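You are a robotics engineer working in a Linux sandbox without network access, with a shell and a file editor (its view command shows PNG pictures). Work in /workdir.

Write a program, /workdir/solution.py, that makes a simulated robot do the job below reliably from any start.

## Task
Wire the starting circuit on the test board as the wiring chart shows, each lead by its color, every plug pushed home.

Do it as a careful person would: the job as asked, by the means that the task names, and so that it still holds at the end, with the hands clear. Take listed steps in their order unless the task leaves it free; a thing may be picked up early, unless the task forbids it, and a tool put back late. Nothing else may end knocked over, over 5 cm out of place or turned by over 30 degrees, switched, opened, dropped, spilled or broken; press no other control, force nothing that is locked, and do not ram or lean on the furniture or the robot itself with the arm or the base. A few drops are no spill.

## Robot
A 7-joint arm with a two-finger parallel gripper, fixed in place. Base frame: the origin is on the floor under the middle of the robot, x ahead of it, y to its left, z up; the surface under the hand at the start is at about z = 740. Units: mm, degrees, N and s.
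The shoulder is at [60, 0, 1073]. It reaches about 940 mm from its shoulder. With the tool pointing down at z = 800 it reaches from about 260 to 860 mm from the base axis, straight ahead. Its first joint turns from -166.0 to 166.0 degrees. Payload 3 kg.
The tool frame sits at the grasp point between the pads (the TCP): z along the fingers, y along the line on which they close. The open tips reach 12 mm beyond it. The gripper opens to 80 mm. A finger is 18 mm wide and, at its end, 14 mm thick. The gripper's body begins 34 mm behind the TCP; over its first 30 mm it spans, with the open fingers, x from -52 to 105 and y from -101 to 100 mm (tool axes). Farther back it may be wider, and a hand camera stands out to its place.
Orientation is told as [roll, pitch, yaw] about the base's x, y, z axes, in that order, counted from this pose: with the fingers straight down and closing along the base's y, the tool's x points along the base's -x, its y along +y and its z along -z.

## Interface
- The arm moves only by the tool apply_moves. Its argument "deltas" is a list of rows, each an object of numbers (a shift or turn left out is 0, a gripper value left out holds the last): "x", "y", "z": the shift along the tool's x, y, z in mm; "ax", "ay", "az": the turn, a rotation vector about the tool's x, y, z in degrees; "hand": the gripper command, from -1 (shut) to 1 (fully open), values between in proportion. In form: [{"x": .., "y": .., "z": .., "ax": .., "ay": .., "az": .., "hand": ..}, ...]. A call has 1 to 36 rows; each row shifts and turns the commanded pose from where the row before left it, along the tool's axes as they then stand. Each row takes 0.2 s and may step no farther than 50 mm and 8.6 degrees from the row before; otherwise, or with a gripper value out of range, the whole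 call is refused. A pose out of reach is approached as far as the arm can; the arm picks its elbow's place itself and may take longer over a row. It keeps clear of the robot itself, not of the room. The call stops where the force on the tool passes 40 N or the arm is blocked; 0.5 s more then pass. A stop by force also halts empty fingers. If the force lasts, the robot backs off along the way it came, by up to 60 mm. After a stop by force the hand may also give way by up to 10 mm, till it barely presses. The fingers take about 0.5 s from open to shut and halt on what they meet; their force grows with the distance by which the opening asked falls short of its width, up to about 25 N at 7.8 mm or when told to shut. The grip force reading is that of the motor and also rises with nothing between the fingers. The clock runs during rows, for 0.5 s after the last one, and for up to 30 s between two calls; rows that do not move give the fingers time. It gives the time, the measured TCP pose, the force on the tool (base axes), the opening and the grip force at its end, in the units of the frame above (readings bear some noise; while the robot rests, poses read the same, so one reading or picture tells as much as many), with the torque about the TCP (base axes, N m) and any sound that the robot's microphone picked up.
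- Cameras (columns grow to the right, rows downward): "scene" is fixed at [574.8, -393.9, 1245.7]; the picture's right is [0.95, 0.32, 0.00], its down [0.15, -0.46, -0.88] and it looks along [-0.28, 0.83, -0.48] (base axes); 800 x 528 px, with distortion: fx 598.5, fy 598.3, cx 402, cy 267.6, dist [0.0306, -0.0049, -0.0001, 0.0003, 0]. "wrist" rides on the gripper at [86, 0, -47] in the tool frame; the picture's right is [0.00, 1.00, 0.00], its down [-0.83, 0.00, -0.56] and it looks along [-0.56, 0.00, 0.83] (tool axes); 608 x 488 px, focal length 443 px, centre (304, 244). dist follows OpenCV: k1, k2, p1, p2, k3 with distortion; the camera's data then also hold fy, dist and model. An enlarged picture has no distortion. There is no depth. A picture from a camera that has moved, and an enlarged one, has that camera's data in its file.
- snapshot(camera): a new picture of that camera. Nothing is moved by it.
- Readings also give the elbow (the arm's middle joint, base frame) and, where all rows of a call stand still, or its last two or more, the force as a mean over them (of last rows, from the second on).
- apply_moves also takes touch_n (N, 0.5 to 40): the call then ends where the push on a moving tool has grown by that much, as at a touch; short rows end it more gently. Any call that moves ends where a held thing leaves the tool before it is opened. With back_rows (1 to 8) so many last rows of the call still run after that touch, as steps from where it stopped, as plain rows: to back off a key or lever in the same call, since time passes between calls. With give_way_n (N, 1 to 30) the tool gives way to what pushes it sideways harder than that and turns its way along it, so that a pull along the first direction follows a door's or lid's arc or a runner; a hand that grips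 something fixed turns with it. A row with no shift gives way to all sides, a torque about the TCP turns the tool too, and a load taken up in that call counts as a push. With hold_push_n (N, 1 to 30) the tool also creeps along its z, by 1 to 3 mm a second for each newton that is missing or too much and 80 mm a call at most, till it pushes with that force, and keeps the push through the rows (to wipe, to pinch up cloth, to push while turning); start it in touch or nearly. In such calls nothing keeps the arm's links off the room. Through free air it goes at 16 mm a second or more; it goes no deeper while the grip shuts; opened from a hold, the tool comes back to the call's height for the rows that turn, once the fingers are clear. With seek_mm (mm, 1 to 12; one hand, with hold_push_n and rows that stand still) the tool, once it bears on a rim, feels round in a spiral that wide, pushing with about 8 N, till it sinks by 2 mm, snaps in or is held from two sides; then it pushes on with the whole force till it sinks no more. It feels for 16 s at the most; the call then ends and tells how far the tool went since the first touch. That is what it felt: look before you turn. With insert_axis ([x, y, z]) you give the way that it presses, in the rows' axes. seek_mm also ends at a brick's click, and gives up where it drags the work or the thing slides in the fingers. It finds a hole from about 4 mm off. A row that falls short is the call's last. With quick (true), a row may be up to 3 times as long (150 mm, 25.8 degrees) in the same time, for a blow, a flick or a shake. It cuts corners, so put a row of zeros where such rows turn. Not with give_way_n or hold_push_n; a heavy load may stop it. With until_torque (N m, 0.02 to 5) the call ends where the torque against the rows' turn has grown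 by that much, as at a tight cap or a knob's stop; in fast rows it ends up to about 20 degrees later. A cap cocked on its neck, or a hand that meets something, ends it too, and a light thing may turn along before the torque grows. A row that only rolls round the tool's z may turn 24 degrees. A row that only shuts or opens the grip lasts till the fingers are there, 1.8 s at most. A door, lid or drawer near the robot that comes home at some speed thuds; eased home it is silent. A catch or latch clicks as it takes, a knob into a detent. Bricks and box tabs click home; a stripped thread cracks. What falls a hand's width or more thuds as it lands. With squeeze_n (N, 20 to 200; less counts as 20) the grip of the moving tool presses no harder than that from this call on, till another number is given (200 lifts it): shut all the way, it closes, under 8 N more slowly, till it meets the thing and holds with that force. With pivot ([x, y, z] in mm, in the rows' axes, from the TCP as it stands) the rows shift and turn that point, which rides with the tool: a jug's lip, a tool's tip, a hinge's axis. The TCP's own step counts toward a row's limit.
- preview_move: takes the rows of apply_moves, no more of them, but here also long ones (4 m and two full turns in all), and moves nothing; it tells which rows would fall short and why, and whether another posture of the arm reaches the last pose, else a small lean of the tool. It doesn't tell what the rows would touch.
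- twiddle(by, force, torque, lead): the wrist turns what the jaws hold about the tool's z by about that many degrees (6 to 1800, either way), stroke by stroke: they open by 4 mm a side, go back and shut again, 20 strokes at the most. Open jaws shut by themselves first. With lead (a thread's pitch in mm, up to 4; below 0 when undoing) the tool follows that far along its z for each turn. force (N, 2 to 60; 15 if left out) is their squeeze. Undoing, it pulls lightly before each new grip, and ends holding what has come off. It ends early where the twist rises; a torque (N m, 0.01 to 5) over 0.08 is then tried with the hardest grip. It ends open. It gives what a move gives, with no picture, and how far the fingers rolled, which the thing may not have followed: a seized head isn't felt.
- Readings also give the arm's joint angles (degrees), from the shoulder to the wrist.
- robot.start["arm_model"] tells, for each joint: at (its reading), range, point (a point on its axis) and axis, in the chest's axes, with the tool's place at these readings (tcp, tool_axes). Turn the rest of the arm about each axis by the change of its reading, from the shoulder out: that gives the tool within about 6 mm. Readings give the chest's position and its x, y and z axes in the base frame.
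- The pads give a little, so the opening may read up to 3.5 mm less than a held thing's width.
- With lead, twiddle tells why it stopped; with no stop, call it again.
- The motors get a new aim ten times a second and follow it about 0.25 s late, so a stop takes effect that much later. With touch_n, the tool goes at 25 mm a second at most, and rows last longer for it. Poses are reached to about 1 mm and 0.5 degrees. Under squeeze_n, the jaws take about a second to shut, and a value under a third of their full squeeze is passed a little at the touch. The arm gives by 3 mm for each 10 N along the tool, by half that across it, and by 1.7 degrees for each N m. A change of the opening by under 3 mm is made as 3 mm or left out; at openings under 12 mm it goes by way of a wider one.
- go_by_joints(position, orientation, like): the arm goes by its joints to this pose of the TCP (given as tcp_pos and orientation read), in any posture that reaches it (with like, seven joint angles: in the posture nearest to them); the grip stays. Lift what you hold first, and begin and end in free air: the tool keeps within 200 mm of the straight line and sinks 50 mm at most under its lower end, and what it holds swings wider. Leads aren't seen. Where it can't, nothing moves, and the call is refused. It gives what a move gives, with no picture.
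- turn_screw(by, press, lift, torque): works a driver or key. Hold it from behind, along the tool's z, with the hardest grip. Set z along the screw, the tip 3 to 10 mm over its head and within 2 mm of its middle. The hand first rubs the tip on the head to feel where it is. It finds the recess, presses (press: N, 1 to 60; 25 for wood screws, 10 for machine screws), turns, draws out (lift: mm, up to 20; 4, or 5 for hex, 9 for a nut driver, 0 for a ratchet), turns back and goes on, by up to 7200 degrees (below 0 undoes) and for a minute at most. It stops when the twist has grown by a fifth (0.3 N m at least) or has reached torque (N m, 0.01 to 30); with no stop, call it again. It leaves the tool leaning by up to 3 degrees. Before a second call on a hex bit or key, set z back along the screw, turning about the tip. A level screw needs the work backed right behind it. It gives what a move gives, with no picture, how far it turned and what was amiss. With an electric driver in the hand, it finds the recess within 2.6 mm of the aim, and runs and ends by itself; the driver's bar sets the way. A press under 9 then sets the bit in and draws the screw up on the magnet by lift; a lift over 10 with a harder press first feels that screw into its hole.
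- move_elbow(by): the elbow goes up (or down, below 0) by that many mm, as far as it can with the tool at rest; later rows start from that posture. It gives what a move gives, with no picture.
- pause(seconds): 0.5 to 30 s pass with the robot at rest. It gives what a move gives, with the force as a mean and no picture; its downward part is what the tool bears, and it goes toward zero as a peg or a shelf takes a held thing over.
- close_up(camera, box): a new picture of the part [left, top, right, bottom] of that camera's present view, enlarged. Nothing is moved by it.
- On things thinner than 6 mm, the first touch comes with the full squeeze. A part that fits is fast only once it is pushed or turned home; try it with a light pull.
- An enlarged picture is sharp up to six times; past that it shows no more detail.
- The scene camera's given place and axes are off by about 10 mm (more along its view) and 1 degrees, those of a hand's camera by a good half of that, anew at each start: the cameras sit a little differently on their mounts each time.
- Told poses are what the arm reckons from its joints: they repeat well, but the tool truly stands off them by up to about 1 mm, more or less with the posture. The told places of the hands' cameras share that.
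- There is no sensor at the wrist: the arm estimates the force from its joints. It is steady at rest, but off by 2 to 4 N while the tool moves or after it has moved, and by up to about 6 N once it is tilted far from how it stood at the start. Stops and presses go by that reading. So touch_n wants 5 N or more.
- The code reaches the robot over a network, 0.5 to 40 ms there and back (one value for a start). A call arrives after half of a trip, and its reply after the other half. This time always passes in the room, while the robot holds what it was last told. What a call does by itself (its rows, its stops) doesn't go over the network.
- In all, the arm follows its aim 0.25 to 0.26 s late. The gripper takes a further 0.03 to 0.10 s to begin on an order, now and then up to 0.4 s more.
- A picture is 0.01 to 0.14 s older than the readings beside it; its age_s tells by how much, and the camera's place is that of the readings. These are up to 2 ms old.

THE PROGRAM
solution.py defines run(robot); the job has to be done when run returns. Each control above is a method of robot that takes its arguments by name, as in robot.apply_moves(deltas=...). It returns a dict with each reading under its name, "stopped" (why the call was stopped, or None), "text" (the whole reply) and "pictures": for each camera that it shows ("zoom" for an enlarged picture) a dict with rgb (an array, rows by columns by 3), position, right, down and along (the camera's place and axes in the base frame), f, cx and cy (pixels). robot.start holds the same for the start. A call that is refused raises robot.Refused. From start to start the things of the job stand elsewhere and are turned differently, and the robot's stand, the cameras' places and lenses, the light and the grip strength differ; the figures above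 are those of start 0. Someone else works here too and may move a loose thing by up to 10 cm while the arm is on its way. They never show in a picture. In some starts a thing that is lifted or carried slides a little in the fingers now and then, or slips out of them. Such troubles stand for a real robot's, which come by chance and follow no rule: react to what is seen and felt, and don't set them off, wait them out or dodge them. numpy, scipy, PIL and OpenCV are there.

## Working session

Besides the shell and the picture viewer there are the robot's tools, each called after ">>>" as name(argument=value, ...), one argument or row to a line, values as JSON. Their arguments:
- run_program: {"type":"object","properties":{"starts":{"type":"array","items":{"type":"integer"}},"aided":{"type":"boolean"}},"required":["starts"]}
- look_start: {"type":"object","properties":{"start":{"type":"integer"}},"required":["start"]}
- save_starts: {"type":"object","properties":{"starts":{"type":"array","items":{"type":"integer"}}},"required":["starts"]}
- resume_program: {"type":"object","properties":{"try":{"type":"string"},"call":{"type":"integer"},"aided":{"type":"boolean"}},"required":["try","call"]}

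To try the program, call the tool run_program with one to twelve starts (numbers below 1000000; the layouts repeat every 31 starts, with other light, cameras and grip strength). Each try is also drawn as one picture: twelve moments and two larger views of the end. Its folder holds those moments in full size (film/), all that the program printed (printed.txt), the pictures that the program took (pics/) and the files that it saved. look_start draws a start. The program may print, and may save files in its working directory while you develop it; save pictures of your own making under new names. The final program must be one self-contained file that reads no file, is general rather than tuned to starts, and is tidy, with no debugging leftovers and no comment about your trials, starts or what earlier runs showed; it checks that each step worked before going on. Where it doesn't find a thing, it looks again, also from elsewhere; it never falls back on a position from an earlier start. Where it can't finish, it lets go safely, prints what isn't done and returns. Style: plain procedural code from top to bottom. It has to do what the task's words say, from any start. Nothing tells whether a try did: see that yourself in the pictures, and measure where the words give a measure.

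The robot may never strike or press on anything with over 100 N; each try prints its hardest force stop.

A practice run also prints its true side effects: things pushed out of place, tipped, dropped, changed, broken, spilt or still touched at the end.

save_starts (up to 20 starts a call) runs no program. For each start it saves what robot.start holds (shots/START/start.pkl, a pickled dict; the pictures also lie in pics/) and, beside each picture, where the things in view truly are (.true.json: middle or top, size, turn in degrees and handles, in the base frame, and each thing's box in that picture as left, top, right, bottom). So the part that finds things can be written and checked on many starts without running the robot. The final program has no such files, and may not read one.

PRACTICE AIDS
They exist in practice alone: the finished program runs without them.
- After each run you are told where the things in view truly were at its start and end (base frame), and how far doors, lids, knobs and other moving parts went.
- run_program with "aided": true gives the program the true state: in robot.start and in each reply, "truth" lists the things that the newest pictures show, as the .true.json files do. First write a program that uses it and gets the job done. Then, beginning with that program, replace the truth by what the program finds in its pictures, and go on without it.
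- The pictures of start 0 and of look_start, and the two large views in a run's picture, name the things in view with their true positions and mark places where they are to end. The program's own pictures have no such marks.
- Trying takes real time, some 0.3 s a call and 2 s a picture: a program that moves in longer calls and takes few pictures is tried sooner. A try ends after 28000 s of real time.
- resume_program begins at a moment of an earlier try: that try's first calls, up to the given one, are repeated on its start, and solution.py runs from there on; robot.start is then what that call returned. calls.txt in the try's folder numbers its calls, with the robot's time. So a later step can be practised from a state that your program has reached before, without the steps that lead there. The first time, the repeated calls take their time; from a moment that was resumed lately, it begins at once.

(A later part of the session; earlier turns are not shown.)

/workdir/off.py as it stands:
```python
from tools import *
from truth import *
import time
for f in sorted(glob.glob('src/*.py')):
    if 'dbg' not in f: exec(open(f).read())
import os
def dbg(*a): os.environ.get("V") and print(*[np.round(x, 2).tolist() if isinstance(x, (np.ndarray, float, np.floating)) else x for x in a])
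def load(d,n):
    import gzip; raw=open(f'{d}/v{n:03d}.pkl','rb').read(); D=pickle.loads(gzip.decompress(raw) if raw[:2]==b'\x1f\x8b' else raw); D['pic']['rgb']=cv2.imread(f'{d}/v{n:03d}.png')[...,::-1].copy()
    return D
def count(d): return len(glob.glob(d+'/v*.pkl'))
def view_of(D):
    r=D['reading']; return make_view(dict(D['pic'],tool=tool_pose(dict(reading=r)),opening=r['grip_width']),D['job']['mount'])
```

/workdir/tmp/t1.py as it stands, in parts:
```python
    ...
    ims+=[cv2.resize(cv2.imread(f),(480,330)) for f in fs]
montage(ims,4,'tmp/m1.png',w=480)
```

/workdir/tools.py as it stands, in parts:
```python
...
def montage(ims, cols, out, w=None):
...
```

>>> run_program(
  starts=[72,73,74,75,76,77,78,79,80,81],
)

```text
start 72: the program ran to its end; ended at 1434 s after 1102 calls; force stops 0; side effects: none; picture: runs/043_start72/film.png
truly, at the start (base frame, mm): red jumper lead middle [158.0, 714.0, 743.0]; red bullet plug middle [53.0, 642.0, 746.0], turned -46.0 degrees; red bullet plug middle [83.0, 610.0, 746.0], turned -46.0 degrees; white jumper lead middle [576.0, 251.0, 743.0]; white bullet plug middle [477.0, 170.0, 746.0], turned -41.0 degrees; white bullet plug middle [510.0, 141.0, 746.0], turned -41.0 degrees; yellow jumper lead middle [110.0, 591.0, 743.0]; yellow bullet plug middle [1.0, 524.0, 746.0], turned -48.0 degrees; yellow bullet plug middle [30.0, 491.0, 746.0], turned -48.0 degrees; green jumper lead middle [7.0, 655.0, 743.0]; green bullet plug middle [-112.0, 626.0, 746.0], turned -77.0 degrees; green bullet plug middle [-102.0, 583.0, 746.0], turned -77.0 degrees; black jumper lead middle [427.0, 226.0, 743.0]; black bullet plug middle [300.0, 230.0, 746.0], turned -86.0 degrees; black bullet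 plug middle [306.0, 188.0, 746.0], turned -82.0 degrees; wiring chart middle [501.0, 571.0, 873.0], turned -47.0 degrees
truly, at the end (base frame, mm): red jumper lead middle [217.0, 437.0, 852.0]; red bullet plug middle [247.0, 539.0, 813.0], turned -84.0 degrees; red bullet plug middle [172.0, 487.0, 791.0], turned 154.0 degrees; white jumper lead middle [240.0, 367.0, 795.0]; white bullet plug middle [330.0, 329.0, 791.0], turned 178.0 degrees; white bullet plug middle [202.0, 457.0, 791.0], turned -91.0 degrees; yellow jumper lead middle [258.0, 360.0, 812.0]; yellow bullet plug middle [360.0, 299.0, 791.0], turned 70.0 degrees; yellow bullet plug middle [251.0, 408.0, 791.0], turned -141.0 degrees; green jumper lead middle [277.0, 365.0, 793.0]; green bullet plug middle [281.0, 378.0, 794.0], turned 113.0 degrees; green bullet plug middle [367.0, 418.0, 797.0], turned 84.0 degrees; black jumper lead middle [296.0, 439.0, 825.0]; black bullet plug middle [277.0, 509.0, 813.0], turned 0.0 degrees; black bullet plug middle [397.0, 389.0, 797.0], turned 84.0 degrees; wiring chart middle [501.0, 571.0, 873.0], turned -47.0 degrees
Not done. Empty sockets: none
Plugs that may not be home: BLADE OUT

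start 73: the program ran to its end; ended at 1177 s after 786 calls; force stops 0; side effects: none; picture: runs/043_start73/film.png
truly, at the start (base frame, mm): red jumper lead middle [99.0, 705.0, 743.0]; red bullet plug middle [8.0, 617.0, 746.0], turned -36.0 degrees; red bullet plug middle [43.0, 591.0, 746.0], turned -36.0 degrees; white jumper lead middle [654.0, 243.0, 743.0]; white bullet plug middle [543.0, 181.0, 746.0], turned -51.0 degrees; white bullet plug middle [570.0, 147.0, 746.0], turned -51.0 degrees; yellow jumper lead middle [113.0, 512.0, 743.0]; yellow bullet plug middle [68.0, 432.0, 746.0], turned -63.0 degrees; yellow bullet plug middle [87.0, 393.0, 746.0], turned -63.0 degrees; green jumper lead middle [-21.0, 697.0, 743.0]; green bullet plug middle [-138.0, 647.0, 746.0], turned -57.0 degrees; green bullet plug middle [-114.0, 610.0, 746.0], turned -57.0 degrees; black jumper lead middle [432.0, 265.0, 743.0]; black bullet plug middle [320.0, 203.0, 746.0], turned -51.0 degrees; black bullet plug middle [348.0, 169.0, 746.0], turned -51.0 degrees
truly, at the end (base frame, mm): red jumper lead middle [220.0, 440.0, 868.0]; red bullet plug middle [247.0, 539.0, 813.0], turned -45.0 degrees; red bullet plug middle [172.0, 487.0, 791.0], turned 155.0 degrees; white jumper lead middle [237.0, 364.0, 796.0]; white bullet plug middle [330.0, 329.0, 791.0], turned -20.0 degrees; white bullet plug middle [202.0, 457.0, 791.0], turned 180.0 degrees; yellow jumper lead middle [312.0, 342.0, 832.0]; yellow bullet plug middle [360.0, 299.0, 791.0], turned 32.0 degrees; yellow bullet plug middle [251.0, 408.0, 791.0], turned -49.0 degrees; green jumper lead middle [298.0, 353.0, 801.0]; green bullet plug middle [281.0, 378.0, 791.0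], turned -35.0 degrees; green bullet plug middle [368.0, 419.0, 797.0], turned 125.0 degrees; black jumper lead middle [297.0, 408.0, 844.0]; black bullet plug middle [277.0, 509.0, 812.0], turned 60.0 degrees; black bullet plug middle [397.0, 389.0, 797.0], turned 124.0 degrees; wiring chart middle [615.0, 580.0, 873.0], turned -44.0 degrees
All five leads are wired and every plug is home.

start 74: the program ran to its end; ended at 1018 s after 672 calls; force stops 0; side effects: none; picture: runs/043_start74/film.png
truly, at the start (base frame, mm): red jumper lead middle [466.0, 348.0, 743.0]; red bullet plug middle [372.0, 435.0, 746.0], turned -123.0 degrees; red bullet plug middle [348.0, 398.0, 746.0], turned -123.0 degrees; white jumper lead middle [568.0, -353.0, 743.0]; white bullet plug middle [461.0, -283.0, 746.0], turned -113.0 degrees; white bullet plug middle [444.0, -324.0, 746.0], turned -113.0 degrees; yellow jumper lead middle [374.0, 152.0, 772.0]; yellow bullet plug middle [295.0, 243.0, 746.0], turned -128.0 degrees; yellow bullet plug middle [268.0, 209.0, 746.0], turned -128.0 degrees; green jumper lead middle [358.0, 446.0, 745.0]; green bullet plug middle [291.0, 390.0, 746.0], turned -89.0 degrees; green bullet plug middle [292.0, 346.0, 746.0], turned -89.0 degrees; black jumper lead middle [429.0, -109.0, 743.0]; black bullet plug middle [301.0, -81.0, 746.0], turned -83.0 degrees; black bullet plug middle [307.0, -125.0, 746.0], turned -83.0 degrees
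truly, at the end (base frame, mm): red jumper lead middle [418.0, 154.0, 866.0]; red bullet plug middle [506.0, 206.0, 813.0], turned -90.0 degrees; red bullet plug middle [416.0, 223.0, 791.0], turned 110.0 degrees; white jumper lead middle [368.0, 91.0, 814.0]; white bullet plug middle [416.0, -1.0, 791.0], turned 133.0 degrees; white bullet plug middle [416.0, 181.0, 791.0], turned -135.0 degrees; yellow jumper lead middle [430.0, 18.0, 825.0]; yellow bullet plug middle [416.0, 111.0, 790.0], turned -95.0 degrees; yellow bullet plug middle [416.0, -43.0, 791.0], turned -38.0 degrees; green jumper lead middle [421.0, -2.0, 815.0]; green bullet plug middle [416.0, 69.0, 791.0], turned 100.0 degrees; green bullet plug middle [506.0, 36.0, 797.0], turned 123.0 degrees; black jumper lead middle [457.0, 74.0, 851.0]; black bullet plug middle [506.0, 164.0, 813.0], turned 15.0 degrees; black bullet plug middle [506.0, -6.0, 797.0], turned 50.0 degrees; wiring chart middle [749.0, 46.0, 873.0], turned -101.0 degrees
All five leads are wired and every plug is home.

start 75: the program ran to its end; ended at 2916 s after 1965 calls; force stops 4, the hardest at 176 N; side effects: none; picture: runs/043_start75/film.png
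truly, at the start (base frame, mm): red jumper lead middle [554.0, 207.0, 743.0]; red bullet plug middle [450.0, 280.0, 746.0], turned -115.0 degrees; red bullet plug middle [431.0, 241.0, 746.0], turned -115.0 degrees; white jumper lead middle [713.0, -332.0, 743.0]; white bullet plug middle [588.0, -305.0, 746.0], turned -92.0 degrees; white bullet plug middle [586.0, -349.0, 746.0], turned -92.0 degrees; yellow jumper lead middle [561.0, 65.0, 769.0]; yellow bullet plug middle [471.0, 138.0, 746.0], turned -121.0 degrees; yellow bullet plug middle [448.0, 101.0, 746.0], turned -121.0 degrees; green jumper lead middle [754.0, 333.0, 743.0]; green bullet plug middle [627.0, 342.0, 746.0], turned -84.0 degrees; green bullet plug middle [632.0, 299.0, 746.0], turned -84.0 degrees; black jumper lead middle [539.0, -253.0, 749.0]; black bullet plug middle [456.0, -169.0, 746.0], turned -125.0 degrees; black bullet plug middle [431.0, -205.0, 746.0], turned -125.0 degrees
truly, at the end (base frame, mm): red jumper lead middle [586.0, 116.0, 802.0]; red bullet plug middle [566.0, 73.0, 791.0], turned 145.0 degrees; red bullet plug middle [656.0, 56.0, 813.0], turned 74.0 degrees; white jumper lead middle [593.0, -64.0, 831.0]; white bullet plug middle [566.0, -151.0, 790.0], turned 19.0 degrees; white bullet plug middle [566.0, 31.0, 791.0], turned -116.0 degrees; yellow jumper lead middle [533.0, -126.0, 816.0]; yellow bullet plug middle [566.0, -39.0, 791.0], turned 84.0 degrees; yellow bullet plug middle [566.0, -193.0, 791.0], turned 43.0 degrees; green jumper lead middle [604.0, -51.0, 806.0]; green bullet plug middle [566.0, -81.0, 791.0], turned 10.0 degrees; green bullet plug middle [656.0, -114.0, 797.0], turned -85.0 degrees; black jumper lead middle [616.0, -63.0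, 828.0]; black bullet plug middle [656.0, 14.0, 813.0], turned 15.0 degrees; black bullet plug middle [656.0, -156.0, 797.0], turned 69.0 degrees; wiring chart middle [921.0, -5.0, 873.0], turned -73.0 degrees
All five leads are wired and every plug is home.

start 76: the program ran to its end; ended at 1119 s after 700 calls; force stops 0; side effects: none; picture: runs/043_start76/film.png
truly, at the start (base frame, mm): red jumper lead middle [212.0, 709.0, 743.0]; red bullet plug middle [102.0, 646.0, 746.0], turned -53.0 degrees; red bullet plug middle [128.0, 611.0, 746.0], turned -53.0 degrees; white jumper lead middle [635.0, 120.0, 743.0]; white bullet plug middle [513.0, 80.0, 746.0], turned -62.0 degrees; white bullet plug middle [534.0, 41.0, 746.0], turned -62.0 degrees; yellow jumper lead middle [197.0, 553.0, 743.0]; yellow bullet plug middle [78.0, 522.0, 746.0], turned -74.0 degrees; yellow bullet plug middle [90.0, 480.0, 746.0], turned -74.0 degrees; green jumper lead middle [169.0, 699.0, 745.0]; green bullet plug middle [41.0, 703.0, 746.0], turned -84.0 degrees; green bullet plug middle [49.0, 662.0, 746.0], turned -75.0 degrees; black jumper lead middle [544.0, 314.0, 743.0]; black bullet plug middle [450.0, 225.0, 746.0], turned -33.0 degrees; black bullet plug middle [487.0, 201.0, 746.0], turned -33.0 degrees
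truly, at the end (base frame, mm): red jumper lead middle [251.0, 551.0, 826.0]; red bullet plug middle [318.0, 539.0, 813.0], turned 45.0 degrees; red bullet plug middle [243.0, 487.0, 791.0], turned 155.0 degrees; white jumper lead middle [310.0, 362.0, 799.0]; white bullet plug middle [401.0, 329.0, 791.0], turned -25.0 degrees; white bullet plug middle [272.0, 458.0, 791.0], turned -88.0 degrees; yellow jumper lead middle [389.0, 397.0, 813.0]; yellow bullet plug middle [322.0, 408.0, 791.0], turned -141.0 degrees; yellow bullet plug middle [431.0, 299.0, 791.0], turned -17.0 degrees; green jumper lead middle [359.0, 360.0, 810.0]; green bullet plug middle [438.0, 419.0, 797.0], turned 145.0 degrees; green bullet plug middle [351.0, 378.0, 791.0], turned -125.0 degrees; black jumper lead middle [370.0, 405.0, 853.0]; black bullet plug middle [348.0, 509.0, 813.0], turned 61.0 degrees; black bullet plug middle [468.0, 389.0, 797.0], turned 155.0 degrees; wiring chart middle [580.0, 642.0, 873.0], turned -60.0 degrees
All five leads are wired and every plug is home.

start 77: the program ran to its end; ended at 1020 s after 655 calls; force stops 0; side effects: none; picture: runs/043_start77/film.png
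truly, at the start (base frame, mm): red jumper lead middle [434.0, 433.0, 743.0]; red bullet plug middle [318.0, 423.0, 746.0], turned -69.0 degrees; red bullet plug middle [309.0, 378.0, 746.0], turned -73.0 degrees; white jumper lead middle [594.0, -363.0, 743.0]; white bullet plug middle [497.0, -280.0, 746.0], turned -121.0 degrees; white bullet plug middle [474.0, -318.0, 746.0], turned -121.0 degrees; yellow jumper lead middle [504.0, 288.0, 743.0]; yellow bullet plug middle [398.0, 337.0, 746.0], turned -122.0 degrees; yellow bullet plug middle [374.0, 300.0, 746.0], turned -122.0 degrees; green jumper lead middle [494.0, 500.0, 743.0]; green bullet plug middle [356.0, 502.0, 746.0], turned -84.0 degrees; green bullet plug middle [387.0, 478.0, 746.0], turned -100.0 degrees; black jumper lead middle [433.0, -228.0, 743.0]; black bullet plug middle [328.0, -164.0, 746.0], turned -120.0 degrees; black bullet plug middle [306.0, -202.0, 746.0], turned -120.0 degrees; wiring chart middle [755.0, -39.0, 873.0], turned -85.0 degrees
truly, at the end (base frame, mm): red jumper lead middle [443.0, 158.0, 833.0]; red bullet plug middle [416.0, 223.0, 791.0], turned -161.0 degrees; red bullet plug middle [506.0, 206.0, 813.0], turned -85.0 degrees; white jumper lead middle [362.0, 92.0, 831.0]; white bullet plug middle [416.0, -1.0, 791.0], turned 135.0 degrees; white bullet plug middle [416.0, 181.0, 791.0], turned -135.0 degrees; yellow jumper lead middle [414.0, 71.0, 826.0]; yellow bullet plug middle [416.0, -43.0, 791.0], turned 108.0 degrees; yellow bullet plug middle [416.0, 111.0, 791.0], turned -95.0 degrees; green jumper lead middle [448.0, 123.0, 835.0]; green bullet plug middle [506.0, 36.0, 797.0], turned 94.0 degrees; green bullet plug middle [416.0, 69.0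, 791.0], turned -81.0 degrees; black jumper lead middle [470.0, 91.0, 827.0]; black bullet plug middle [506.0, -6.0, 797.0], turned 80.0 degrees; black bullet plug middle [506.0, 164.0, 812.0], turned -75.0 degrees; wiring chart middle [755.0, -39.0, 873.0], turned -85.0 degrees
All five leads are wired and every plug is home.

start 78: the program ran to its end; ended at 1056 s after 677 calls; force stops 0; side effects: none; picture: runs/043_start78/film.png
truly, at the start (base frame, mm): red jumper lead middle [214.0, 592.0, 743.0]; red bullet plug middle [115.0, 512.0, 746.0], turned -40.0 degrees; red bullet plug middle [149.0, 483.0, 746.0], turned -40.0 degrees; white jumper lead middle [759.0, 79.0, 743.0]; white bullet plug middle [632.0, 63.0, 746.0], turned -73.0 degrees; white bullet plug middle [645.0, 21.0, 746.0], turned -73.0 degrees; yellow jumper lead middle [264.0, 491.0, 743.0]; yellow bullet plug middle [199.0, 387.0, 746.0], turned -28.0 degrees; yellow bullet plug middle [238.0, 366.0, 746.0], turned -28.0 degrees; green jumper lead middle [236.0, 665.0, 743.0]; green bullet plug middle [144.0, 577.0, 746.0], turned -36.0 degrees; green bullet plug middle [179.0, 551.0, 746.0], turned -36.0 degrees; black jumper lead middle [498.0, 162.0, 743.0]; black bullet plug middle [375.0, 164.0, 746.0], turned -43.0 degrees; black bullet plug middle [407.0, 134.0, 746.0], turned -43.0 degrees
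truly, at the end (base frame, mm): red jumper lead middle [306.0, 485.0, 829.0]; red bullet plug middle [389.0, 468.0, 813.0], turned -5.0 degrees; red bullet plug middle [313.0, 417.0, 791.0], turned 154.0 degrees; white jumper lead middle [413.0, 339.0, 799.0]; white bullet plug middle [472.0, 258.0, 791.0], turned 155.0 degrees; white bullet plug middle [343.0, 387.0, 791.0], turned -91.0 degrees; yellow jumper lead middle [425.0, 299.0, 837.0]; yellow bullet plug middle [501.0, 228.0, 791.0], turned 33.0 degrees; yellow bullet plug middle [392.0, 337.0, 790.0], turned -50.0 degrees; green jumper lead middle [399.0, 347.0, 822.0]; green bullet plug middle [509.0, 348.0, 797.0], turned 175.0 degrees; green bullet plug middle [422.0, 308.0, 791.0], turned -35.0 degrees; black jumper lead middle [462.0, 365.0, 821.0]; black bullet plug middle [418.0, 438.0, 813.0], turned -95.0 degrees; black bullet plug middle [539.0, 318.0, 796.0], turned 90.0 degrees; wiring chart middle [542.0, 581.0, 873.0], turned -46.0 degrees
All five leads are wired and every plug is home.

start 79: the program ran to its end; ended at 1083 s after 738 calls; force stops 0; side effects: none; picture: runs/043_start79/film.png
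truly, at the start (base frame, mm): red jumper lead middle [446.0, -140.0, 743.0]; red bullet plug middle [379.0, -32.0, 746.0], turned -138.0 degrees; red bullet plug middle [346.0, -61.0, 746.0], turned -138.0 degrees; white jumper lead middle [69.0, -638.0, 743.0]; white bullet plug middle [9.0, -525.0, 746.0], turned -142.0 degrees; white bullet plug middle [-25.0, -552.0, 746.0], turned -142.0 degrees; yellow jumper lead middle [562.0, -255.0, 743.0]; yellow bullet plug middle [505.0, -141.0, 746.0], turned -144.0 degrees; yellow bullet plug middle [470.0, -167.0, 746.0], turned -144.0 degrees; green jumper lead middle [543.0, -14.0, 743.0]; green bullet plug middle [431.0, 48.0, 746.0], turned -109.0 degrees; green bullet plug middle [417.0, 6.0, 746.0], turned -109.0 degrees; black jumper lead middle [165.0, -472.0, 743.0]; black bullet plug middle [61.0, -394.0, 746.0], turned -106.0 degrees; black bullet plug middle [48.0, -436.0, 746.0], turned -106.0 degrees
truly, at the end (base frame, mm): red jumper lead middle [333.0, -256.0, 867.0]; red bullet plug middle [433.0, -283.0, 813.0], turned -135.0 degrees; red bullet plug middle [381.0, -207.0, 791.0], turned 65.0 degrees; white jumper lead middle [290.0, -289.0, 808.0]; white bullet plug middle [223.0, -366.0, 791.0], turned -113.0 degrees; white bullet plug middle [351.0, -237.0, 790.0], turned 180.0 degrees; yellow jumper lead middle [223.0, -300.0, 801.0]; yellow bullet plug middle [193.0, -395.0, 791.0], turned -105.0 degrees; yellow bullet plug middle [302.0, -287.0, 791.0], turned 130.0 degrees; green jumper lead middle [251.0, -333.0, 794.0]; green bullet plug middle [272.0, -316.0, 791.0], turned -118.0 degrees; green bullet plug middle [312.0, -403.0, 797.0], turned 35.0 degrees; black jumper lead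 middle [304.0, -347.0, 837.0]; black bullet plug middle [403.0, -313.0, 813.0], turned -120.0 degrees; black bullet plug middle [283.0, -433.0, 797.0], turned -52.0 degrees; wiring chart middle [475.0, -616.0, 873.0], turned -138.0 degrees
All five leads are wired and every plug is home.

start 80: the program ran to its end; ended at 1062 s after 757 calls; force stops 1, the hardest at 40 N; side effects: none; picture: runs/043_start80/film.png
truly, at the start (base frame, mm): red jumper lead middle [296.0, 602.0, 743.0]; red bullet plug middle [194.0, 525.0, 746.0], turned -45.0 degrees; red bullet plug middle [227.0, 495.0, 746.0], turned -43.0 degrees; white jumper lead middle [710.0, 122.0, 743.0]; white bullet plug middle [602.0, 56.0, 746.0], turned -48.0 degrees; white bullet plug middle [631.0, 23.0, 746.0], turned -48.0 degrees; yellow jumper lead middle [281.0, 423.0, 743.0]; yellow bullet plug middle [193.0, 331.0, 746.0], turned -34.0 degrees; yellow bullet plug middle [223.0, 311.0, 746.0], turned -36.0 degrees; green jumper lead middle [164.0, 573.0, 743.0]; green bullet plug middle [39.0, 547.0, 746.0], turned -68.0 degrees; green bullet plug middle [56.0, 506.0, 746.0], turned -68.0 degrees; black jumper lead middle [565.0, 110.0, 743.0]; black bullet plug middle [501.0, -3.0, 746.0], turned -7.0 degrees; black bullet plug middle [545.0, -9.0, 746.0], turned -7.0 degrees
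truly, at the end (base frame, mm): red jumper lead middle [348.0, 305.0, 886.0]; red bullet plug middle [389.0, 397.0, 813.0], turned -80.0 degrees; red bullet plug middle [313.0, 346.0, 791.0], turned 155.0 degrees; white jumper lead middle [395.0, 253.0, 807.0]; white bullet plug middle [472.0, 188.0, 791.0], turned -25.0 degrees; white bullet plug middle [343.0, 316.0, 791.0], turned -90.0 degrees; yellow jumper lead middle [452.0, 240.0, 807.0]; yellow bullet plug middle [501.0, 158.0, 791.0], turned -19.0 degrees; yellow bullet plug middle [393.0, 267.0, 791.0], turned -49.0 degrees; green jumper lead middle [452.0, 209.0, 800.0]; green bullet plug middle [422.0, 237.0, 791.0], turned 6.0 degrees; green bullet plug middle [509.0, 277.0, 797.0], turned 120.0 degrees; black jumper lead middle [441.0, 273.0, 825.0]; black bullet plug middle [419.0, 367.0, 813.0], turned -73.0 degrees; black bullet plug middle [538.0, 247.0, 797.0], turned 123.0 degrees; wiring chart middle [616.0, 483.0, 873.0], turned -35.0 degrees
All five leads are wired and every plug is home.

start 81: the program ran to its end; ended at 1100 s after 731 calls; force stops 0; side effects: none; picture: runs/043_start81/film.png
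truly, at the start (base frame, mm): red jumper lead middle [220.0, 648.0, 743.0]; red bullet plug middle [144.0, 545.0, 746.0], turned -26.0 degrees; red bullet plug middle [184.0, 525.0, 746.0], turned -26.0 degrees; white jumper lead middle [759.0, 99.0, 743.0]; white bullet plug middle [643.0, 45.0, 746.0], turned -55.0 degrees; white bullet plug middle [668.0, 9.0, 746.0], turned -55.0 degrees; yellow jumper lead middle [321.0, 559.0, 743.0]; yellow bullet plug middle [227.0, 512.0, 746.0], turned -60.0 degrees; yellow bullet plug middle [249.0, 474.0, 746.0], turned -60.0 degrees; green jumper lead middle [125.0, 741.0, 743.0]; green bullet plug middle [71.0, 625.0, 746.0], turned -15.0 degrees; green bullet plug middle [113.0, 614.0, 746.0], turned -15.0 degrees; black jumper lead middle [543.0, 145.0, 743.0]; black bullet plug middle [433.0, 81.0, 746.0], turned -50.0 degrees; black bullet plug middle [462.0, 47.0, 746.0], turned -50.0 degrees; wiring chart middle [525.0, 577.0, 873.0], turned -42.0 degrees
truly, at the end (base frame, mm): red jumper lead middle [318.0, 337.0, 880.0]; red bullet plug middle [354.0, 433.0, 813.0], turned -65.0 degrees; red bullet plug middle [278.0, 381.0, 791.0], turned 155.0 degrees; white jumper lead middle [348.0, 271.0, 802.0]; white bullet plug middle [436.0, 223.0, 791.0], turned -24.0 degrees; white bullet plug middle [308.0, 351.0, 791.0], turned -90.0 degrees; yellow jumper lead middle [359.0, 266.0, 828.0]; yellow bullet plug middle [466.0, 193.0, 791.0], turned -13.0 degrees; yellow bullet plug middle [357.0, 302.0, 791.0], turned -141.0 degrees; green jumper lead middle [363.0, 315.0, 822.0]; green bullet plug middle [474.0, 313.0, 797.0], turned 120.0 degrees; green bullet plug middle [387.0, 272.0, 791.0], turned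 -35.0 degrees; black jumper lead middle [404.0, 302.0, 848.0]; black bullet plug middle [383.0, 403.0, 813.0], turned 65.0 degrees; black bullet plug middle [503.0, 283.0, 797.0], turned 124.0 degrees; wiring chart middle [525.0, 577.0, 873.0], turned -42.0 degrees
All five leads are wired and every plug is home.
```

```bash
cd /workdir && cp -r src tmp/src_043; ls runs/043_start75 | head; ls runs/043_start75/pics | wc -l; head -c 1500 runs/043_start75/calls.txt; grep -n -i "force\|stop" runs/043_start75/calls.txt | head -20
```

```text
calls.txt
film
film.png
pics
printed.txt
solution.py
706
1 0.0 s snapshot
2 4.8 s apply_moves
3 8.4 s go_by_joints
4 9.1 s apply_moves
5 10.2 s pause
6 10.2 s snapshot
7 13.5 s apply_moves
8 14.6 s apply_moves
9 15.3 s apply_moves
10 16.4 s pause
11 16.4 s snapshot
12 17.7 s apply_moves
13 20.7 s apply_moves
14 21.8 s apply_moves
15 22.8 s pause
16 22.9 s snapshot
17 24.7 s apply_moves
18 27.9 s apply_moves
19 28.7 s apply_moves
20 29.4 s apply_moves
21 33.2 s apply_moves
22 34.8 s apply_moves
23 35.8 s pause
24 35.9 s snapshot
25 38.1 s apply_moves
26 41.5 s apply_moves
27 42.6 s apply_moves
28 43.6 s pause
29 43.7 s snapshot
30 45.5 s apply_moves
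31 47.9 s apply_moves
32 49.4 s apply_moves
33 50.4 s pause
34 50.5 s snapshot
35 52.9 s apply_moves
36 57.4 s apply_moves
37 58.7 s apply_moves
38 59.8 s pause
39 59.8 s snapshot
40 62.3 s apply_moves
41 64.1 s apply_moves
42 64.9 s apply_moves
43 65.9 s pause
44 65.9 s snapshot
45 66.8 s apply_moves
46 70.3 s apply_moves
47 71.1 s apply_moves
48 72.1 s pause
49 72.1 s snapshot
50 73.3 s apply_moves
51 74.1 s move_elbow
52 79.2 s apply_moves
53 80.7 s apply_moves
54 81.7 s pause
55 81.8 s snapshot
56 82.7 s apply_moves
57 85.3 s apply_moves
58 86.0 s apply_moves
59 87.0 s pause
60 87.1 s snapshot
61 88.2 s apply_moves
62 90.8 s apply_moves
63 91.5 s apply_moves
64 92.6 s pause
65 92.6 s snapshot
66 93.8 s apply_moves
67 95.3 s apply_moves
68 96.8 s apply_moves
69 97.9 s pause
70 97.9 s snapshot
71 98.9 s apply_moves
72 99.9 s pause
73 99.9 s snapshot
74 101.2 s apply_moves
75 102.3 s ap
```

View /workdir/runs/043_start75/film.png

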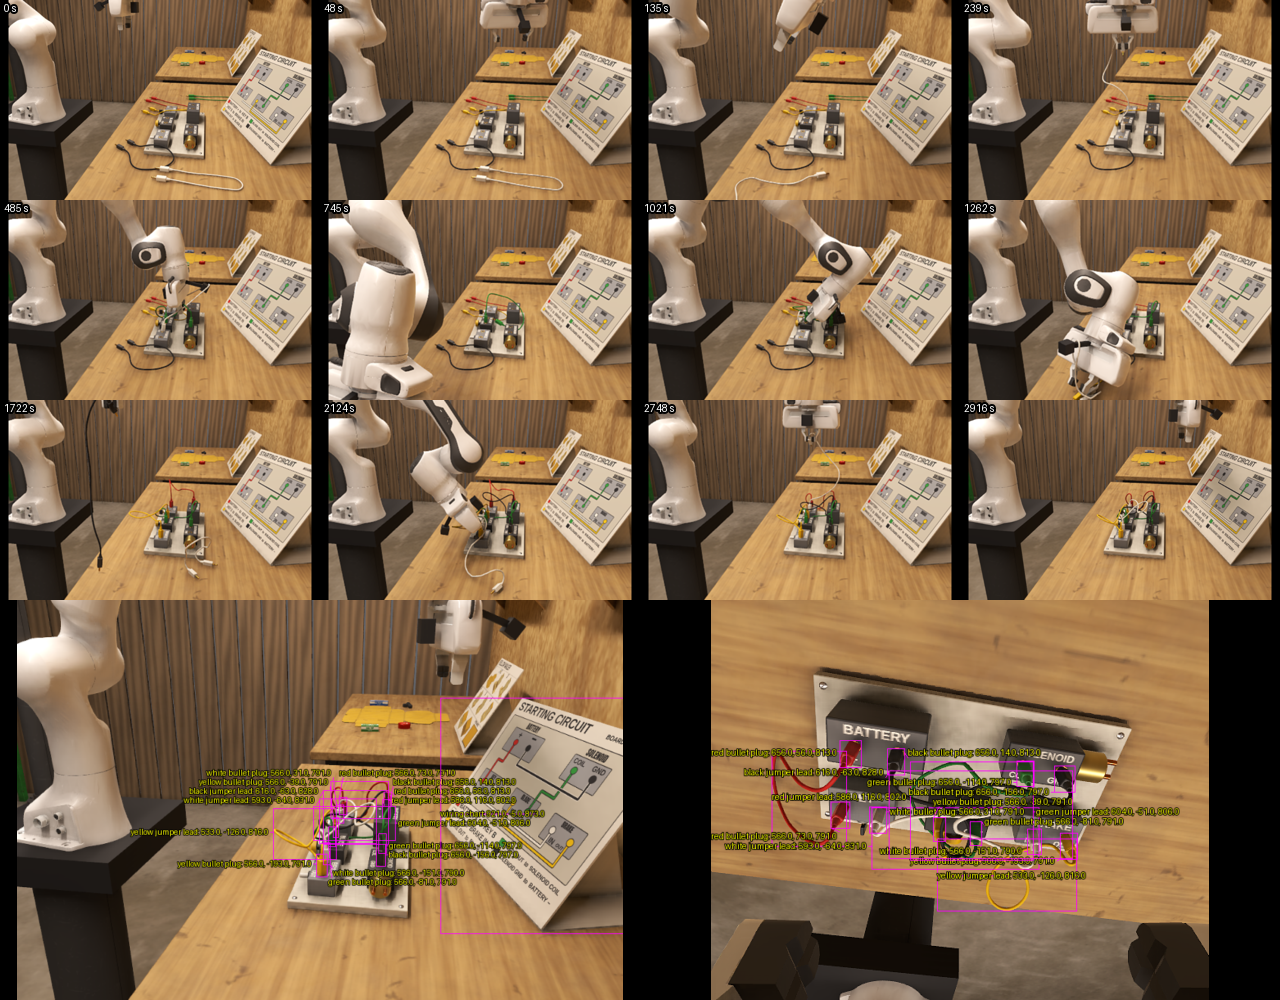

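```bash
cd /workdir && awk '{print $4}' runs/043_start75/calls.txt | sort | uniq -c; awk 'NF>4' runs/043_start75/calls.txt | head; ls runs/043_start75/pics | head -5; cat runs/043_start75/pics/$(ls runs/043_start75/pics | grep json | sed -n 20p); cat src/*.py > solution.py; python -c "import ast;ast.parse(open('solution.py').read())"
```

```text
   1283 apply_moves
    163 close_up
      5 go_by_joints
     82 move_elbow
    243 pause
    188 snapshot
000_scene.json
000_scene.png
000_wrist.json
000_wrist.png
001_scene.json
{"position": [458.8, 226.9, 915.9], "right": [0.4256, 0.9049, 0.0048], "down": [0.8749, -0.4101, -0.2575], "along": [-0.231, 0.1138, -0.9663], "f": 443.4, "cx": 304.0, "cy": 244.0, "age_s": 0.041}
```

View /workdir/runs/043_start72/film.png

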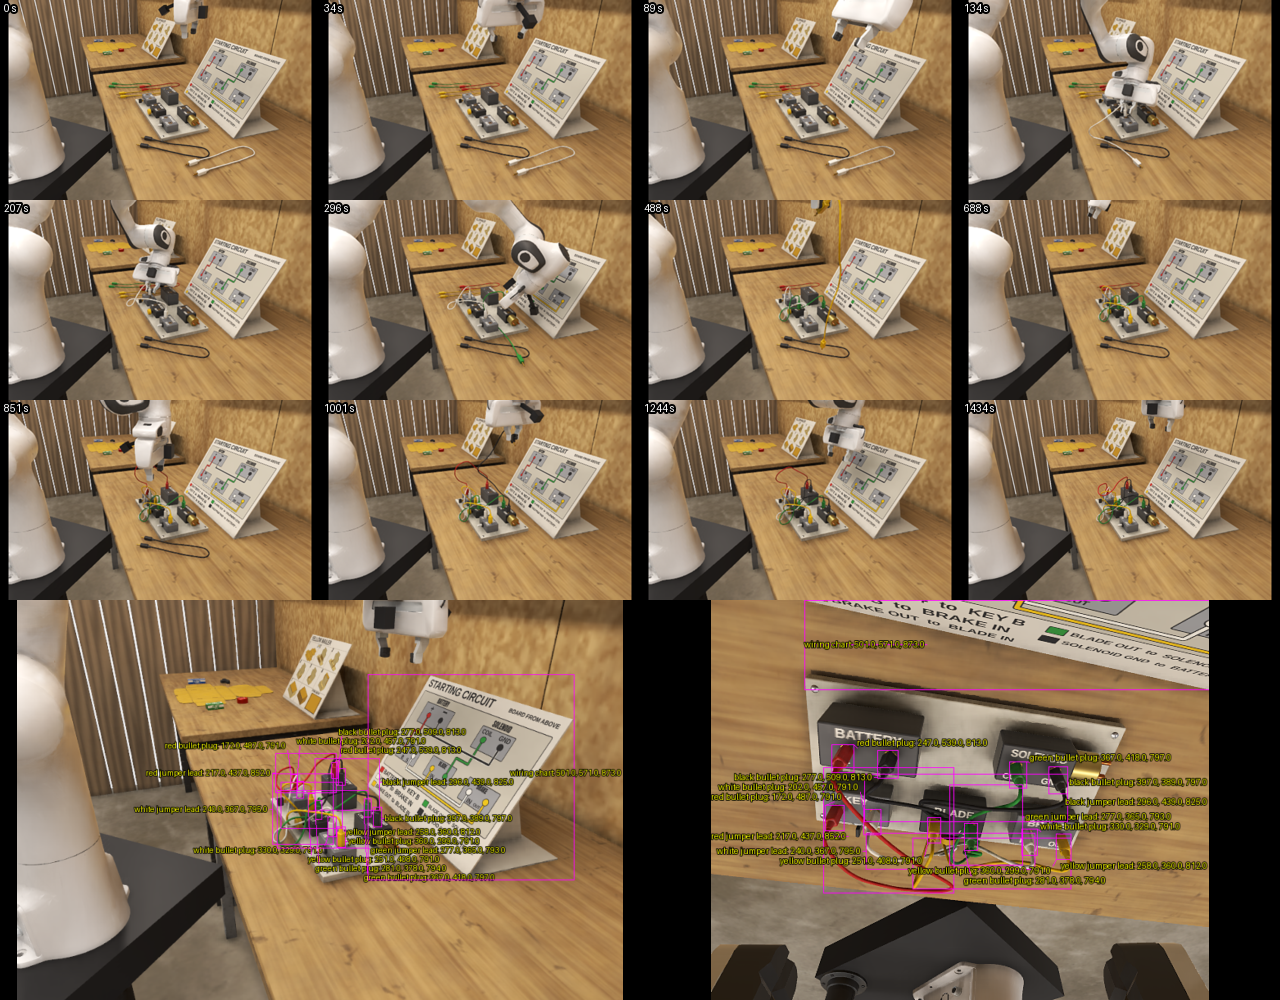

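```bash
cd /workdir && ls runs/043_start72/pics | grep png | tail -60 | tr '\n' ' '; cat tools.py; cat mkres.py
```

```text
890_zoom.png 891_zoom.png 892_zoom.png 893_zoom.png 894_zoom.png 900_wrist.png 901_zoom.png 902_zoom.png 903_zoom.png 904_zoom.png 905_zoom.png 906_zoom.png 907_zoom.png 908_zoom.png 909_zoom.png 910_zoom.png 915_wrist.png 916_zoom.png 917_zoom.png 918_zoom.png 919_zoom.png 920_zoom.png 921_zoom.png 922_zoom.png 923_zoom.png 924_zoom.png 925_zoom.png 931_wrist.png 932_zoom.png 933_zoom.png 934_zoom.png 935_zoom.png 936_zoom.png 937_zoom.png 938_zoom.png 939_zoom.png 940_zoom.png 941_zoom.png 951_wrist.png 952_zoom.png 953_zoom.png 954_zoom.png 955_zoom.png 956_zoom.png 957_zoom.png 958_zoom.png 959_zoom.png 960_zoom.png 961_zoom.png 981_wrist.png 982_zoom.png 983_zoom.png 984_zoom.png 985_zoom.png 986_zoom.png 987_zoom.png 988_zoom.png 989_zoom.png 990_zoom.png 991_zoom.png import cv2, numpy as np, pickle, json, glob, sys
def montage(ims, cols, out, w=None):
    if w: ims=[cv2.resize(i,(w,int(i.shape[0]*w/i.shape[1])),interpolation=cv2.INTER_AREA) for i in ims]
    H=max(i.shape[0] for i in ims); W=max(i.shape[1] for i in ims)
    rows=(len(ims)+cols-1)//cols
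    M=np.zeros((rows*H,cols*W,3),np.uint8)
    for k,i in enumerate(ims):
        if i.ndim==2: i=cv2.cvtColor(i,cv2.COLOR_GRAY2BGR)
        M[k//cols*H:k//cols*H+i.shape[0],k%cols*W:k%cols*W+i.shape[1]]=i
    cv2.imwrite(out,M)
# mkres.py RUNDIR PIC 'code' : solution.py that restores the job as at that picture and runs code
from off import *
d,n,code=sys.argv[1],int(sys.argv[2]),sys.argv[3]
j=load(d,n)['job']
import base64,zlib
s=''.join(open(f).read() for f in sorted(glob.glob('src/*.py')))
j['limits']=np.array(j['limits'])
first=load(d,1); r=first['reading']; p,a=tool_pose(dict(reading=r)); j['eye'],j['gaze']=a.T@(first['pic']['position']-p),a.T@first['pic']['along']
def plain(x):
    if isinstance(x,np.ndarray): return ('nd',x.tolist(),str(x.dtype))
    if isinstance(x,dict): return {k:plain(v) for k,v in x.items()}
    if isinstance(x,list): return [plain(v) for v in x]
    return float(x) if isinstance(x,np.floating) else x
blob=base64.b64encode(zlib.compress(pickle.dumps(plain(j),2))).decode()
s+=f'''
def run(robot):
    import base64,zlib
    def back(x):
        if isinstance(x,tuple) and x and x[0]=='nd': return np.array(x[1],x[2])
        if isinstance(x,dict): return {{k:back(v) for k,v in x.items()}}
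        if isinstance(x,list): return [back(v) for v in x]
        return x
    job=dict(robot=robot,reading=robot.start,heard="",popped=False,failed=[],balked=[],missed=[],tried=[],lane=None)
    job.update(back(pickle.loads(zlib.decompress(base64.b64decode("{blob}")))))
    robot.start.setdefault("pictures",{{}}).update(robot.snapshot(camera="scene")["pictures"])
'''+''.join('    '+l+'\n' for l in code.split('\n'))
open('solution.py','w').write(s)
```

>>> run_program(
  starts=[72,75],
)

```text
start 72: the program ran to its end; ended at 1161 s after 759 calls; force stops 0; side effects: none; picture: runs/044_start72/film.png
truly, at the start (base frame, mm): red jumper lead middle [158.0, 714.0, 743.0]; red bullet plug middle [53.0, 642.0, 746.0], turned -46.0 degrees; red bullet plug middle [83.0, 610.0, 746.0], turned -46.0 degrees; white jumper lead middle [576.0, 251.0, 743.0]; white bullet plug middle [477.0, 170.0, 746.0], turned -41.0 degrees; white bullet plug middle [510.0, 141.0, 746.0], turned -41.0 degrees; yellow jumper lead middle [110.0, 591.0, 743.0]; yellow bullet plug middle [1.0, 524.0, 746.0], turned -48.0 degrees; yellow bullet plug middle [30.0, 491.0, 746.0], turned -48.0 degrees; green jumper lead middle [7.0, 655.0, 743.0]; green bullet plug middle [-112.0, 626.0, 746.0], turned -77.0 degrees; green bullet plug middle [-102.0, 583.0, 746.0], turned -77.0 degrees; black jumper lead middle [427.0, 226.0, 743.0]; black bullet plug middle [300.0, 230.0, 746.0], turned -86.0 degrees; black bullet plug middle [306.0, 188.0, 746.0], turned -82.0 degrees; wiring chart middle [501.0, 571.0, 873.0], turned -47.0 degrees
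truly, at the end (base frame, mm): red jumper lead middle [203.0, 448.0, 888.0]; red bullet plug middle [248.0, 539.0, 813.0], turned -85.0 degrees; red bullet plug middle [172.0, 487.0, 791.0], turned 154.0 degrees; white jumper lead middle [231.0, 362.0, 810.0]; white bullet plug middle [330.0, 329.0, 791.0], turned 179.0 degrees; white bullet plug middle [202.0, 457.0, 791.0], turned -90.0 degrees; yellow jumper lead middle [299.0, 385.0, 813.0]; yellow bullet plug middle [251.0, 408.0, 791.0], turned 40.0 degrees; yellow bullet plug middle [360.0, 299.0, 791.0], turned 160.0 degrees; green jumper lead middle [304.0, 337.0, 829.0]; green bullet plug middle [281.0, 378.0, 791.0], turned 144.0 degrees; green bullet plug middle [368.0, 419.0, 797.0], turned 85.0 degrees; black jumper lead middle [299.0, 437.0, 825.0]; black bullet plug middle [277.0, 509.0, 813.0], turned 0.0 degrees; black bullet plug middle [397.0, 389.0, 797.0], turned 84.0 degrees; wiring chart middle [501.0, 571.0, 873.0], turned -47.0 degrees
All five leads are wired and every plug is home.

start 75: the program ran to its end; ended at 1182 s after 761 calls; force stops 0; side effects: none; picture: runs/044_start75/film.png
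truly, at the start (base frame, mm): red jumper lead middle [554.0, 207.0, 743.0]; red bullet plug middle [450.0, 280.0, 746.0], turned -115.0 degrees; red bullet plug middle [431.0, 241.0, 746.0], turned -115.0 degrees; white jumper lead middle [713.0, -332.0, 743.0]; white bullet plug middle [588.0, -305.0, 746.0], turned -92.0 degrees; white bullet plug middle [586.0, -349.0, 746.0], turned -92.0 degrees; yellow jumper lead middle [561.0, 65.0, 769.0]; yellow bullet plug middle [471.0, 138.0, 746.0], turned -121.0 degrees; yellow bullet plug middle [448.0, 101.0, 746.0], turned -121.0 degrees; green jumper lead middle [754.0, 333.0, 743.0]; green bullet plug middle [627.0, 342.0, 746.0], turned -84.0 degrees; green bullet plug middle [632.0, 299.0, 746.0], turned -84.0 degrees; black jumper lead middle [539.0, -253.0, 749.0]; black bullet plug middle [456.0, -169.0, 746.0], turned -125.0 degrees; black bullet plug middle [431.0, -205.0, 746.0], turned -125.0 degrees
truly, at the end (base frame, mm): red jumper lead middle [564.0, 11.0, 876.0]; red bullet plug middle [656.0, 56.0, 813.0], turned -105.0 degrees; red bullet plug middle [566.0, 73.0, 791.0], turned 109.0 degrees; white jumper lead middle [631.0, -61.0, 807.0]; white bullet plug middle [566.0, 31.0, 791.0], turned -127.0 degrees; white bullet plug middle [566.0, -151.0, 791.0], turned -69.0 degrees; yellow jumper lead middle [513.0, -113.0, 824.0]; yellow bullet plug middle [566.0, -39.0, 791.0], turned -5.0 degrees; yellow bullet plug middle [566.0, -193.0, 791.0], turned 50.0 degrees; green jumper lead middle [558.0, -82.0, 799.0]; green bullet plug middle [656.0, -114.0, 797.0], turned 169.0 degrees; green bullet plug middle [566.0, -81.0, 791.0], turned -78.0 degrees; black jumper lead middle [634.0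, -102.0, 849.0]; black bullet plug middle [656.0, 14.0, 813.0], turned 15.0 degrees; black bullet plug middle [656.0, -156.0, 797.0], turned 69.0 degrees; wiring chart middle [921.0, -5.0, 873.0], turned -73.0 degrees
All five leads are wired and every plug is home.
```

```bash
cd /workdir && cat > story.py <<'E'
# story.py RUNDIR FROM TO COLS W [kind] : montage of a clean run's pictures, with call number and time
from tools import *
d,a,b,cols,w=sys.argv[1],*map(int,sys.argv[2:6]); kind=sys.argv[6] if len(sys.argv)>6 else ''
T={int(l.split()[0]):l.split()[1] for l in open(d+'/calls.txt')}
ims=[]
for f in sorted(glob.glob(d+'/pics/*%s.png'%kind),key=lambda f:int(f.split('/')[-1].split('_')[0])):
    n=int(f.split('/')[-1].split('_')[0])
    if a<=n<=b:
        im=cv2.imread(f); im=cv2.resize(im,(w,int(w*0.8)),interpolation=cv2.INTER_AREA)
        cv2.putText(im,'%d %s'%(n,T.get(n,'')),(3,14),0,0.5,(255,255,0),2); ims.append(im)
print(len(ims)); montage(ims,cols,'tmp/m1.png')
E
python - <<'E'
import glob,json
d='/workdir/runs/043_start75'
L=[l.split() for l in open(d+'/calls.txt')]
s=''
for l in L:
    k=l[3]
    if k in('snapshot','close_up','go_by_joints'): s+=' %s%s@%d'%({'snapshot':'S','close_up':'z','go_by_joints':'J'}[k],l[0],float(l[1]))
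print(s)
E
python story.py runs/043_start75 50 900 8 240
```

```text
 S1@0 J3@8 S6@10 S11@16 S16@22 S24@35 S29@43 S34@50 S39@59 S44@65 S49@72 S55@81 S60@87 S65@92 S70@97 S73@99 S91@136 S96@146 S99@148 z113@175 z116@178 S133@206 S138@213 S141@215 z151@245 z154@247 S174@283 S179@289 S182@291 S204@331 S209@342 S212@344 z224@371 z227@374 S245@400 S251@409 S254@411 z264@442 z267@445 J309@519 S314@524 z315@524 z316@524 z317@524 z318@524 S323@529 z324@529 z325@529 z326@529 z327@529 S333@534 z334@534 z335@534 z336@534 z337@535 J341@540 S346@544 z347@544 z348@544 z349@544 z350@544 S355@549 z356@549 z357@550 z358@550 z359@550 S391@629 z392@629 S397@634 z398@634 S404@639 z405@639 J409@645 S414@649 z415@649 S420@655 z421@655 S426@666 S431@673 S437@679 S442@683 S447@689 S452@696 S458@706 S464@716 S470@728 S473@731 S479@744 S482@746 S488@757 S491@759 S496@766 S499@768 S505@776 S510@783 S515@789 S520@793 S525@799 S530@806 S535@815 S541@825 z554@861 z557@864 S576@890 S582@900 S585@903 S599@922 S605@933 S608@935 S623@954 S629@963 S632@965 z644@1008 z647@1010 S678@1058 S684@1065 S687@1067 S710@1112 S715@1122 S718@1124 z733@1155 z736@1158 S754@1188 S760@1196 S763@1198 S769@1205 S775@1213 S778@1215 S784@1222 S790@1231 S793@1233 S809@1252 S814@1259 S817@1261 S827@1273 S832@1280 S835@1282 z845@1313 z848@1315 S878@1360 z890@1393 z893@1396 S911@1426 S916@1432 S919@1434 z930@1466 z933@1469 S952@1502 S958@1509 S961@1511 z974@1539 z977@1542 S998@1576 S1003@1583 S1006@1585 z1018@1621 z1021@1623 S1042@1655 S1048@1662 S1051@1664 S1071@1701 S1076@1711 S1079@1713 z1093@1744 z1096@1746 S1120@1777 S1126@1785 S1129@1787 z1141@1820 z1144@1822 S1169@1863 S1174@1872 S1177@1874 S1197@1917 S1202@1924 S1205@1926 S1210@1932 S1215@1937 S1220@1944 S1223@1946 S1233@1966 S1236@1968 S1241@1979 S1244@1981 S1264@2022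 S1270@2031 S1273@2033 S1297@2079 S1303@2088 S1306@2091 z1317@2115 z1320@2118 S1340@2149 S1346@2157 S1349@2159 S1366@2178 S1371@2186 S1374@2188 S1389@2207 S1394@2215 S1397@2217 S1414@2238 z1426@2270 z1429@2272 S1446@2301 S1451@2308 S1454@2310 S1470@2328 S1475@2336 S1478@2338 S1493@2356 S1498@2364 S1501@2366 S1518@2386 S1523@2394 S1526@2396 S1542@2414 S1547@2422 S1550@2424 S1564@2442 S1569@2450 S1572@2452 S1587@2470 z1600@2502 z1603@2504 S1621@2533 S1626@2540 S1629@2542 S1645@2560 S1650@2567 S1653@2569 S1668@2587 S1673@2594 S1676@2596 S1692@2615 z1707@2649 z1710@2652 S1728@2680 S1734@2689 S1737@2691 S1754@2712 S1760@2721 S1763@2723 z1775@2755 z1778@2758 S1797@2792 z1798@2792 z1799@2792 z1800@2792 z1801@2792 z1802@2792 z1803@2792 z1804@2792 z1805@2792 z1806@2792 z1807@2792 J1811@2798 S1816@2802 z1817@2802 z1818@2802 z1819@2802 z1820@2802 z1821@2802 z1822@2802 z1823@2802 z1824@2802 z1825@2802 z1826@2802 S1831@2807 z1832@2807 z1833@2807 z1834@2807 z1835@2807 z1836@2807 z1837@2807 z1838@2807 z1839@2807 z1840@2807 z1841@2807 S1847@2814 z1848@2814 z1849@2814 z1850@2814 z1851@2814 z1852@2814 z1853@2814 z1854@2814 z1855@2814 z1856@2814 z1857@2814 S1863@2820 z1864@2820 z1865@2820 z1866@2820 z1867@2821 z1868@2821 z1869@2821 z1870@2821 z1871@2821 z1872@2821 z1873@2821 S1891@2873 z1892@2873 z1893@2873 z1894@2873 z1895@2873 z1896@2873 z1897@2873 z1898@2873 z1899@2873 z1900@2873 z1901@2873 S1906@2878 z1907@2878 z1908@2878 z1909@2878 z1910@2878 z1911@2878 z1912@2878 z1913@2878 z1914@2878 z1915@2878 z1916@2878 S1922@2884 z1923@2884 z1924@2884 z1925@2884 z1926@2884 z1927@2884 z1928@2884 z1929@2884 z1930@2884 z1931@2884 z1932@2884 S1938@2892 z1939@2892 z1940@2892 z1941@2892 z1942@2892 z1943@2892 z1944@2892 z1945@2892 z1946@2892 z1947@2892 z1948@2892 S1953@2898 z1954@2898 z1955@2898 z1956@2898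 z1957@2898 z1958@2898 z1959@2898 z1960@2898 z1961@2898 z1962@2898 z1963@2898
125
```

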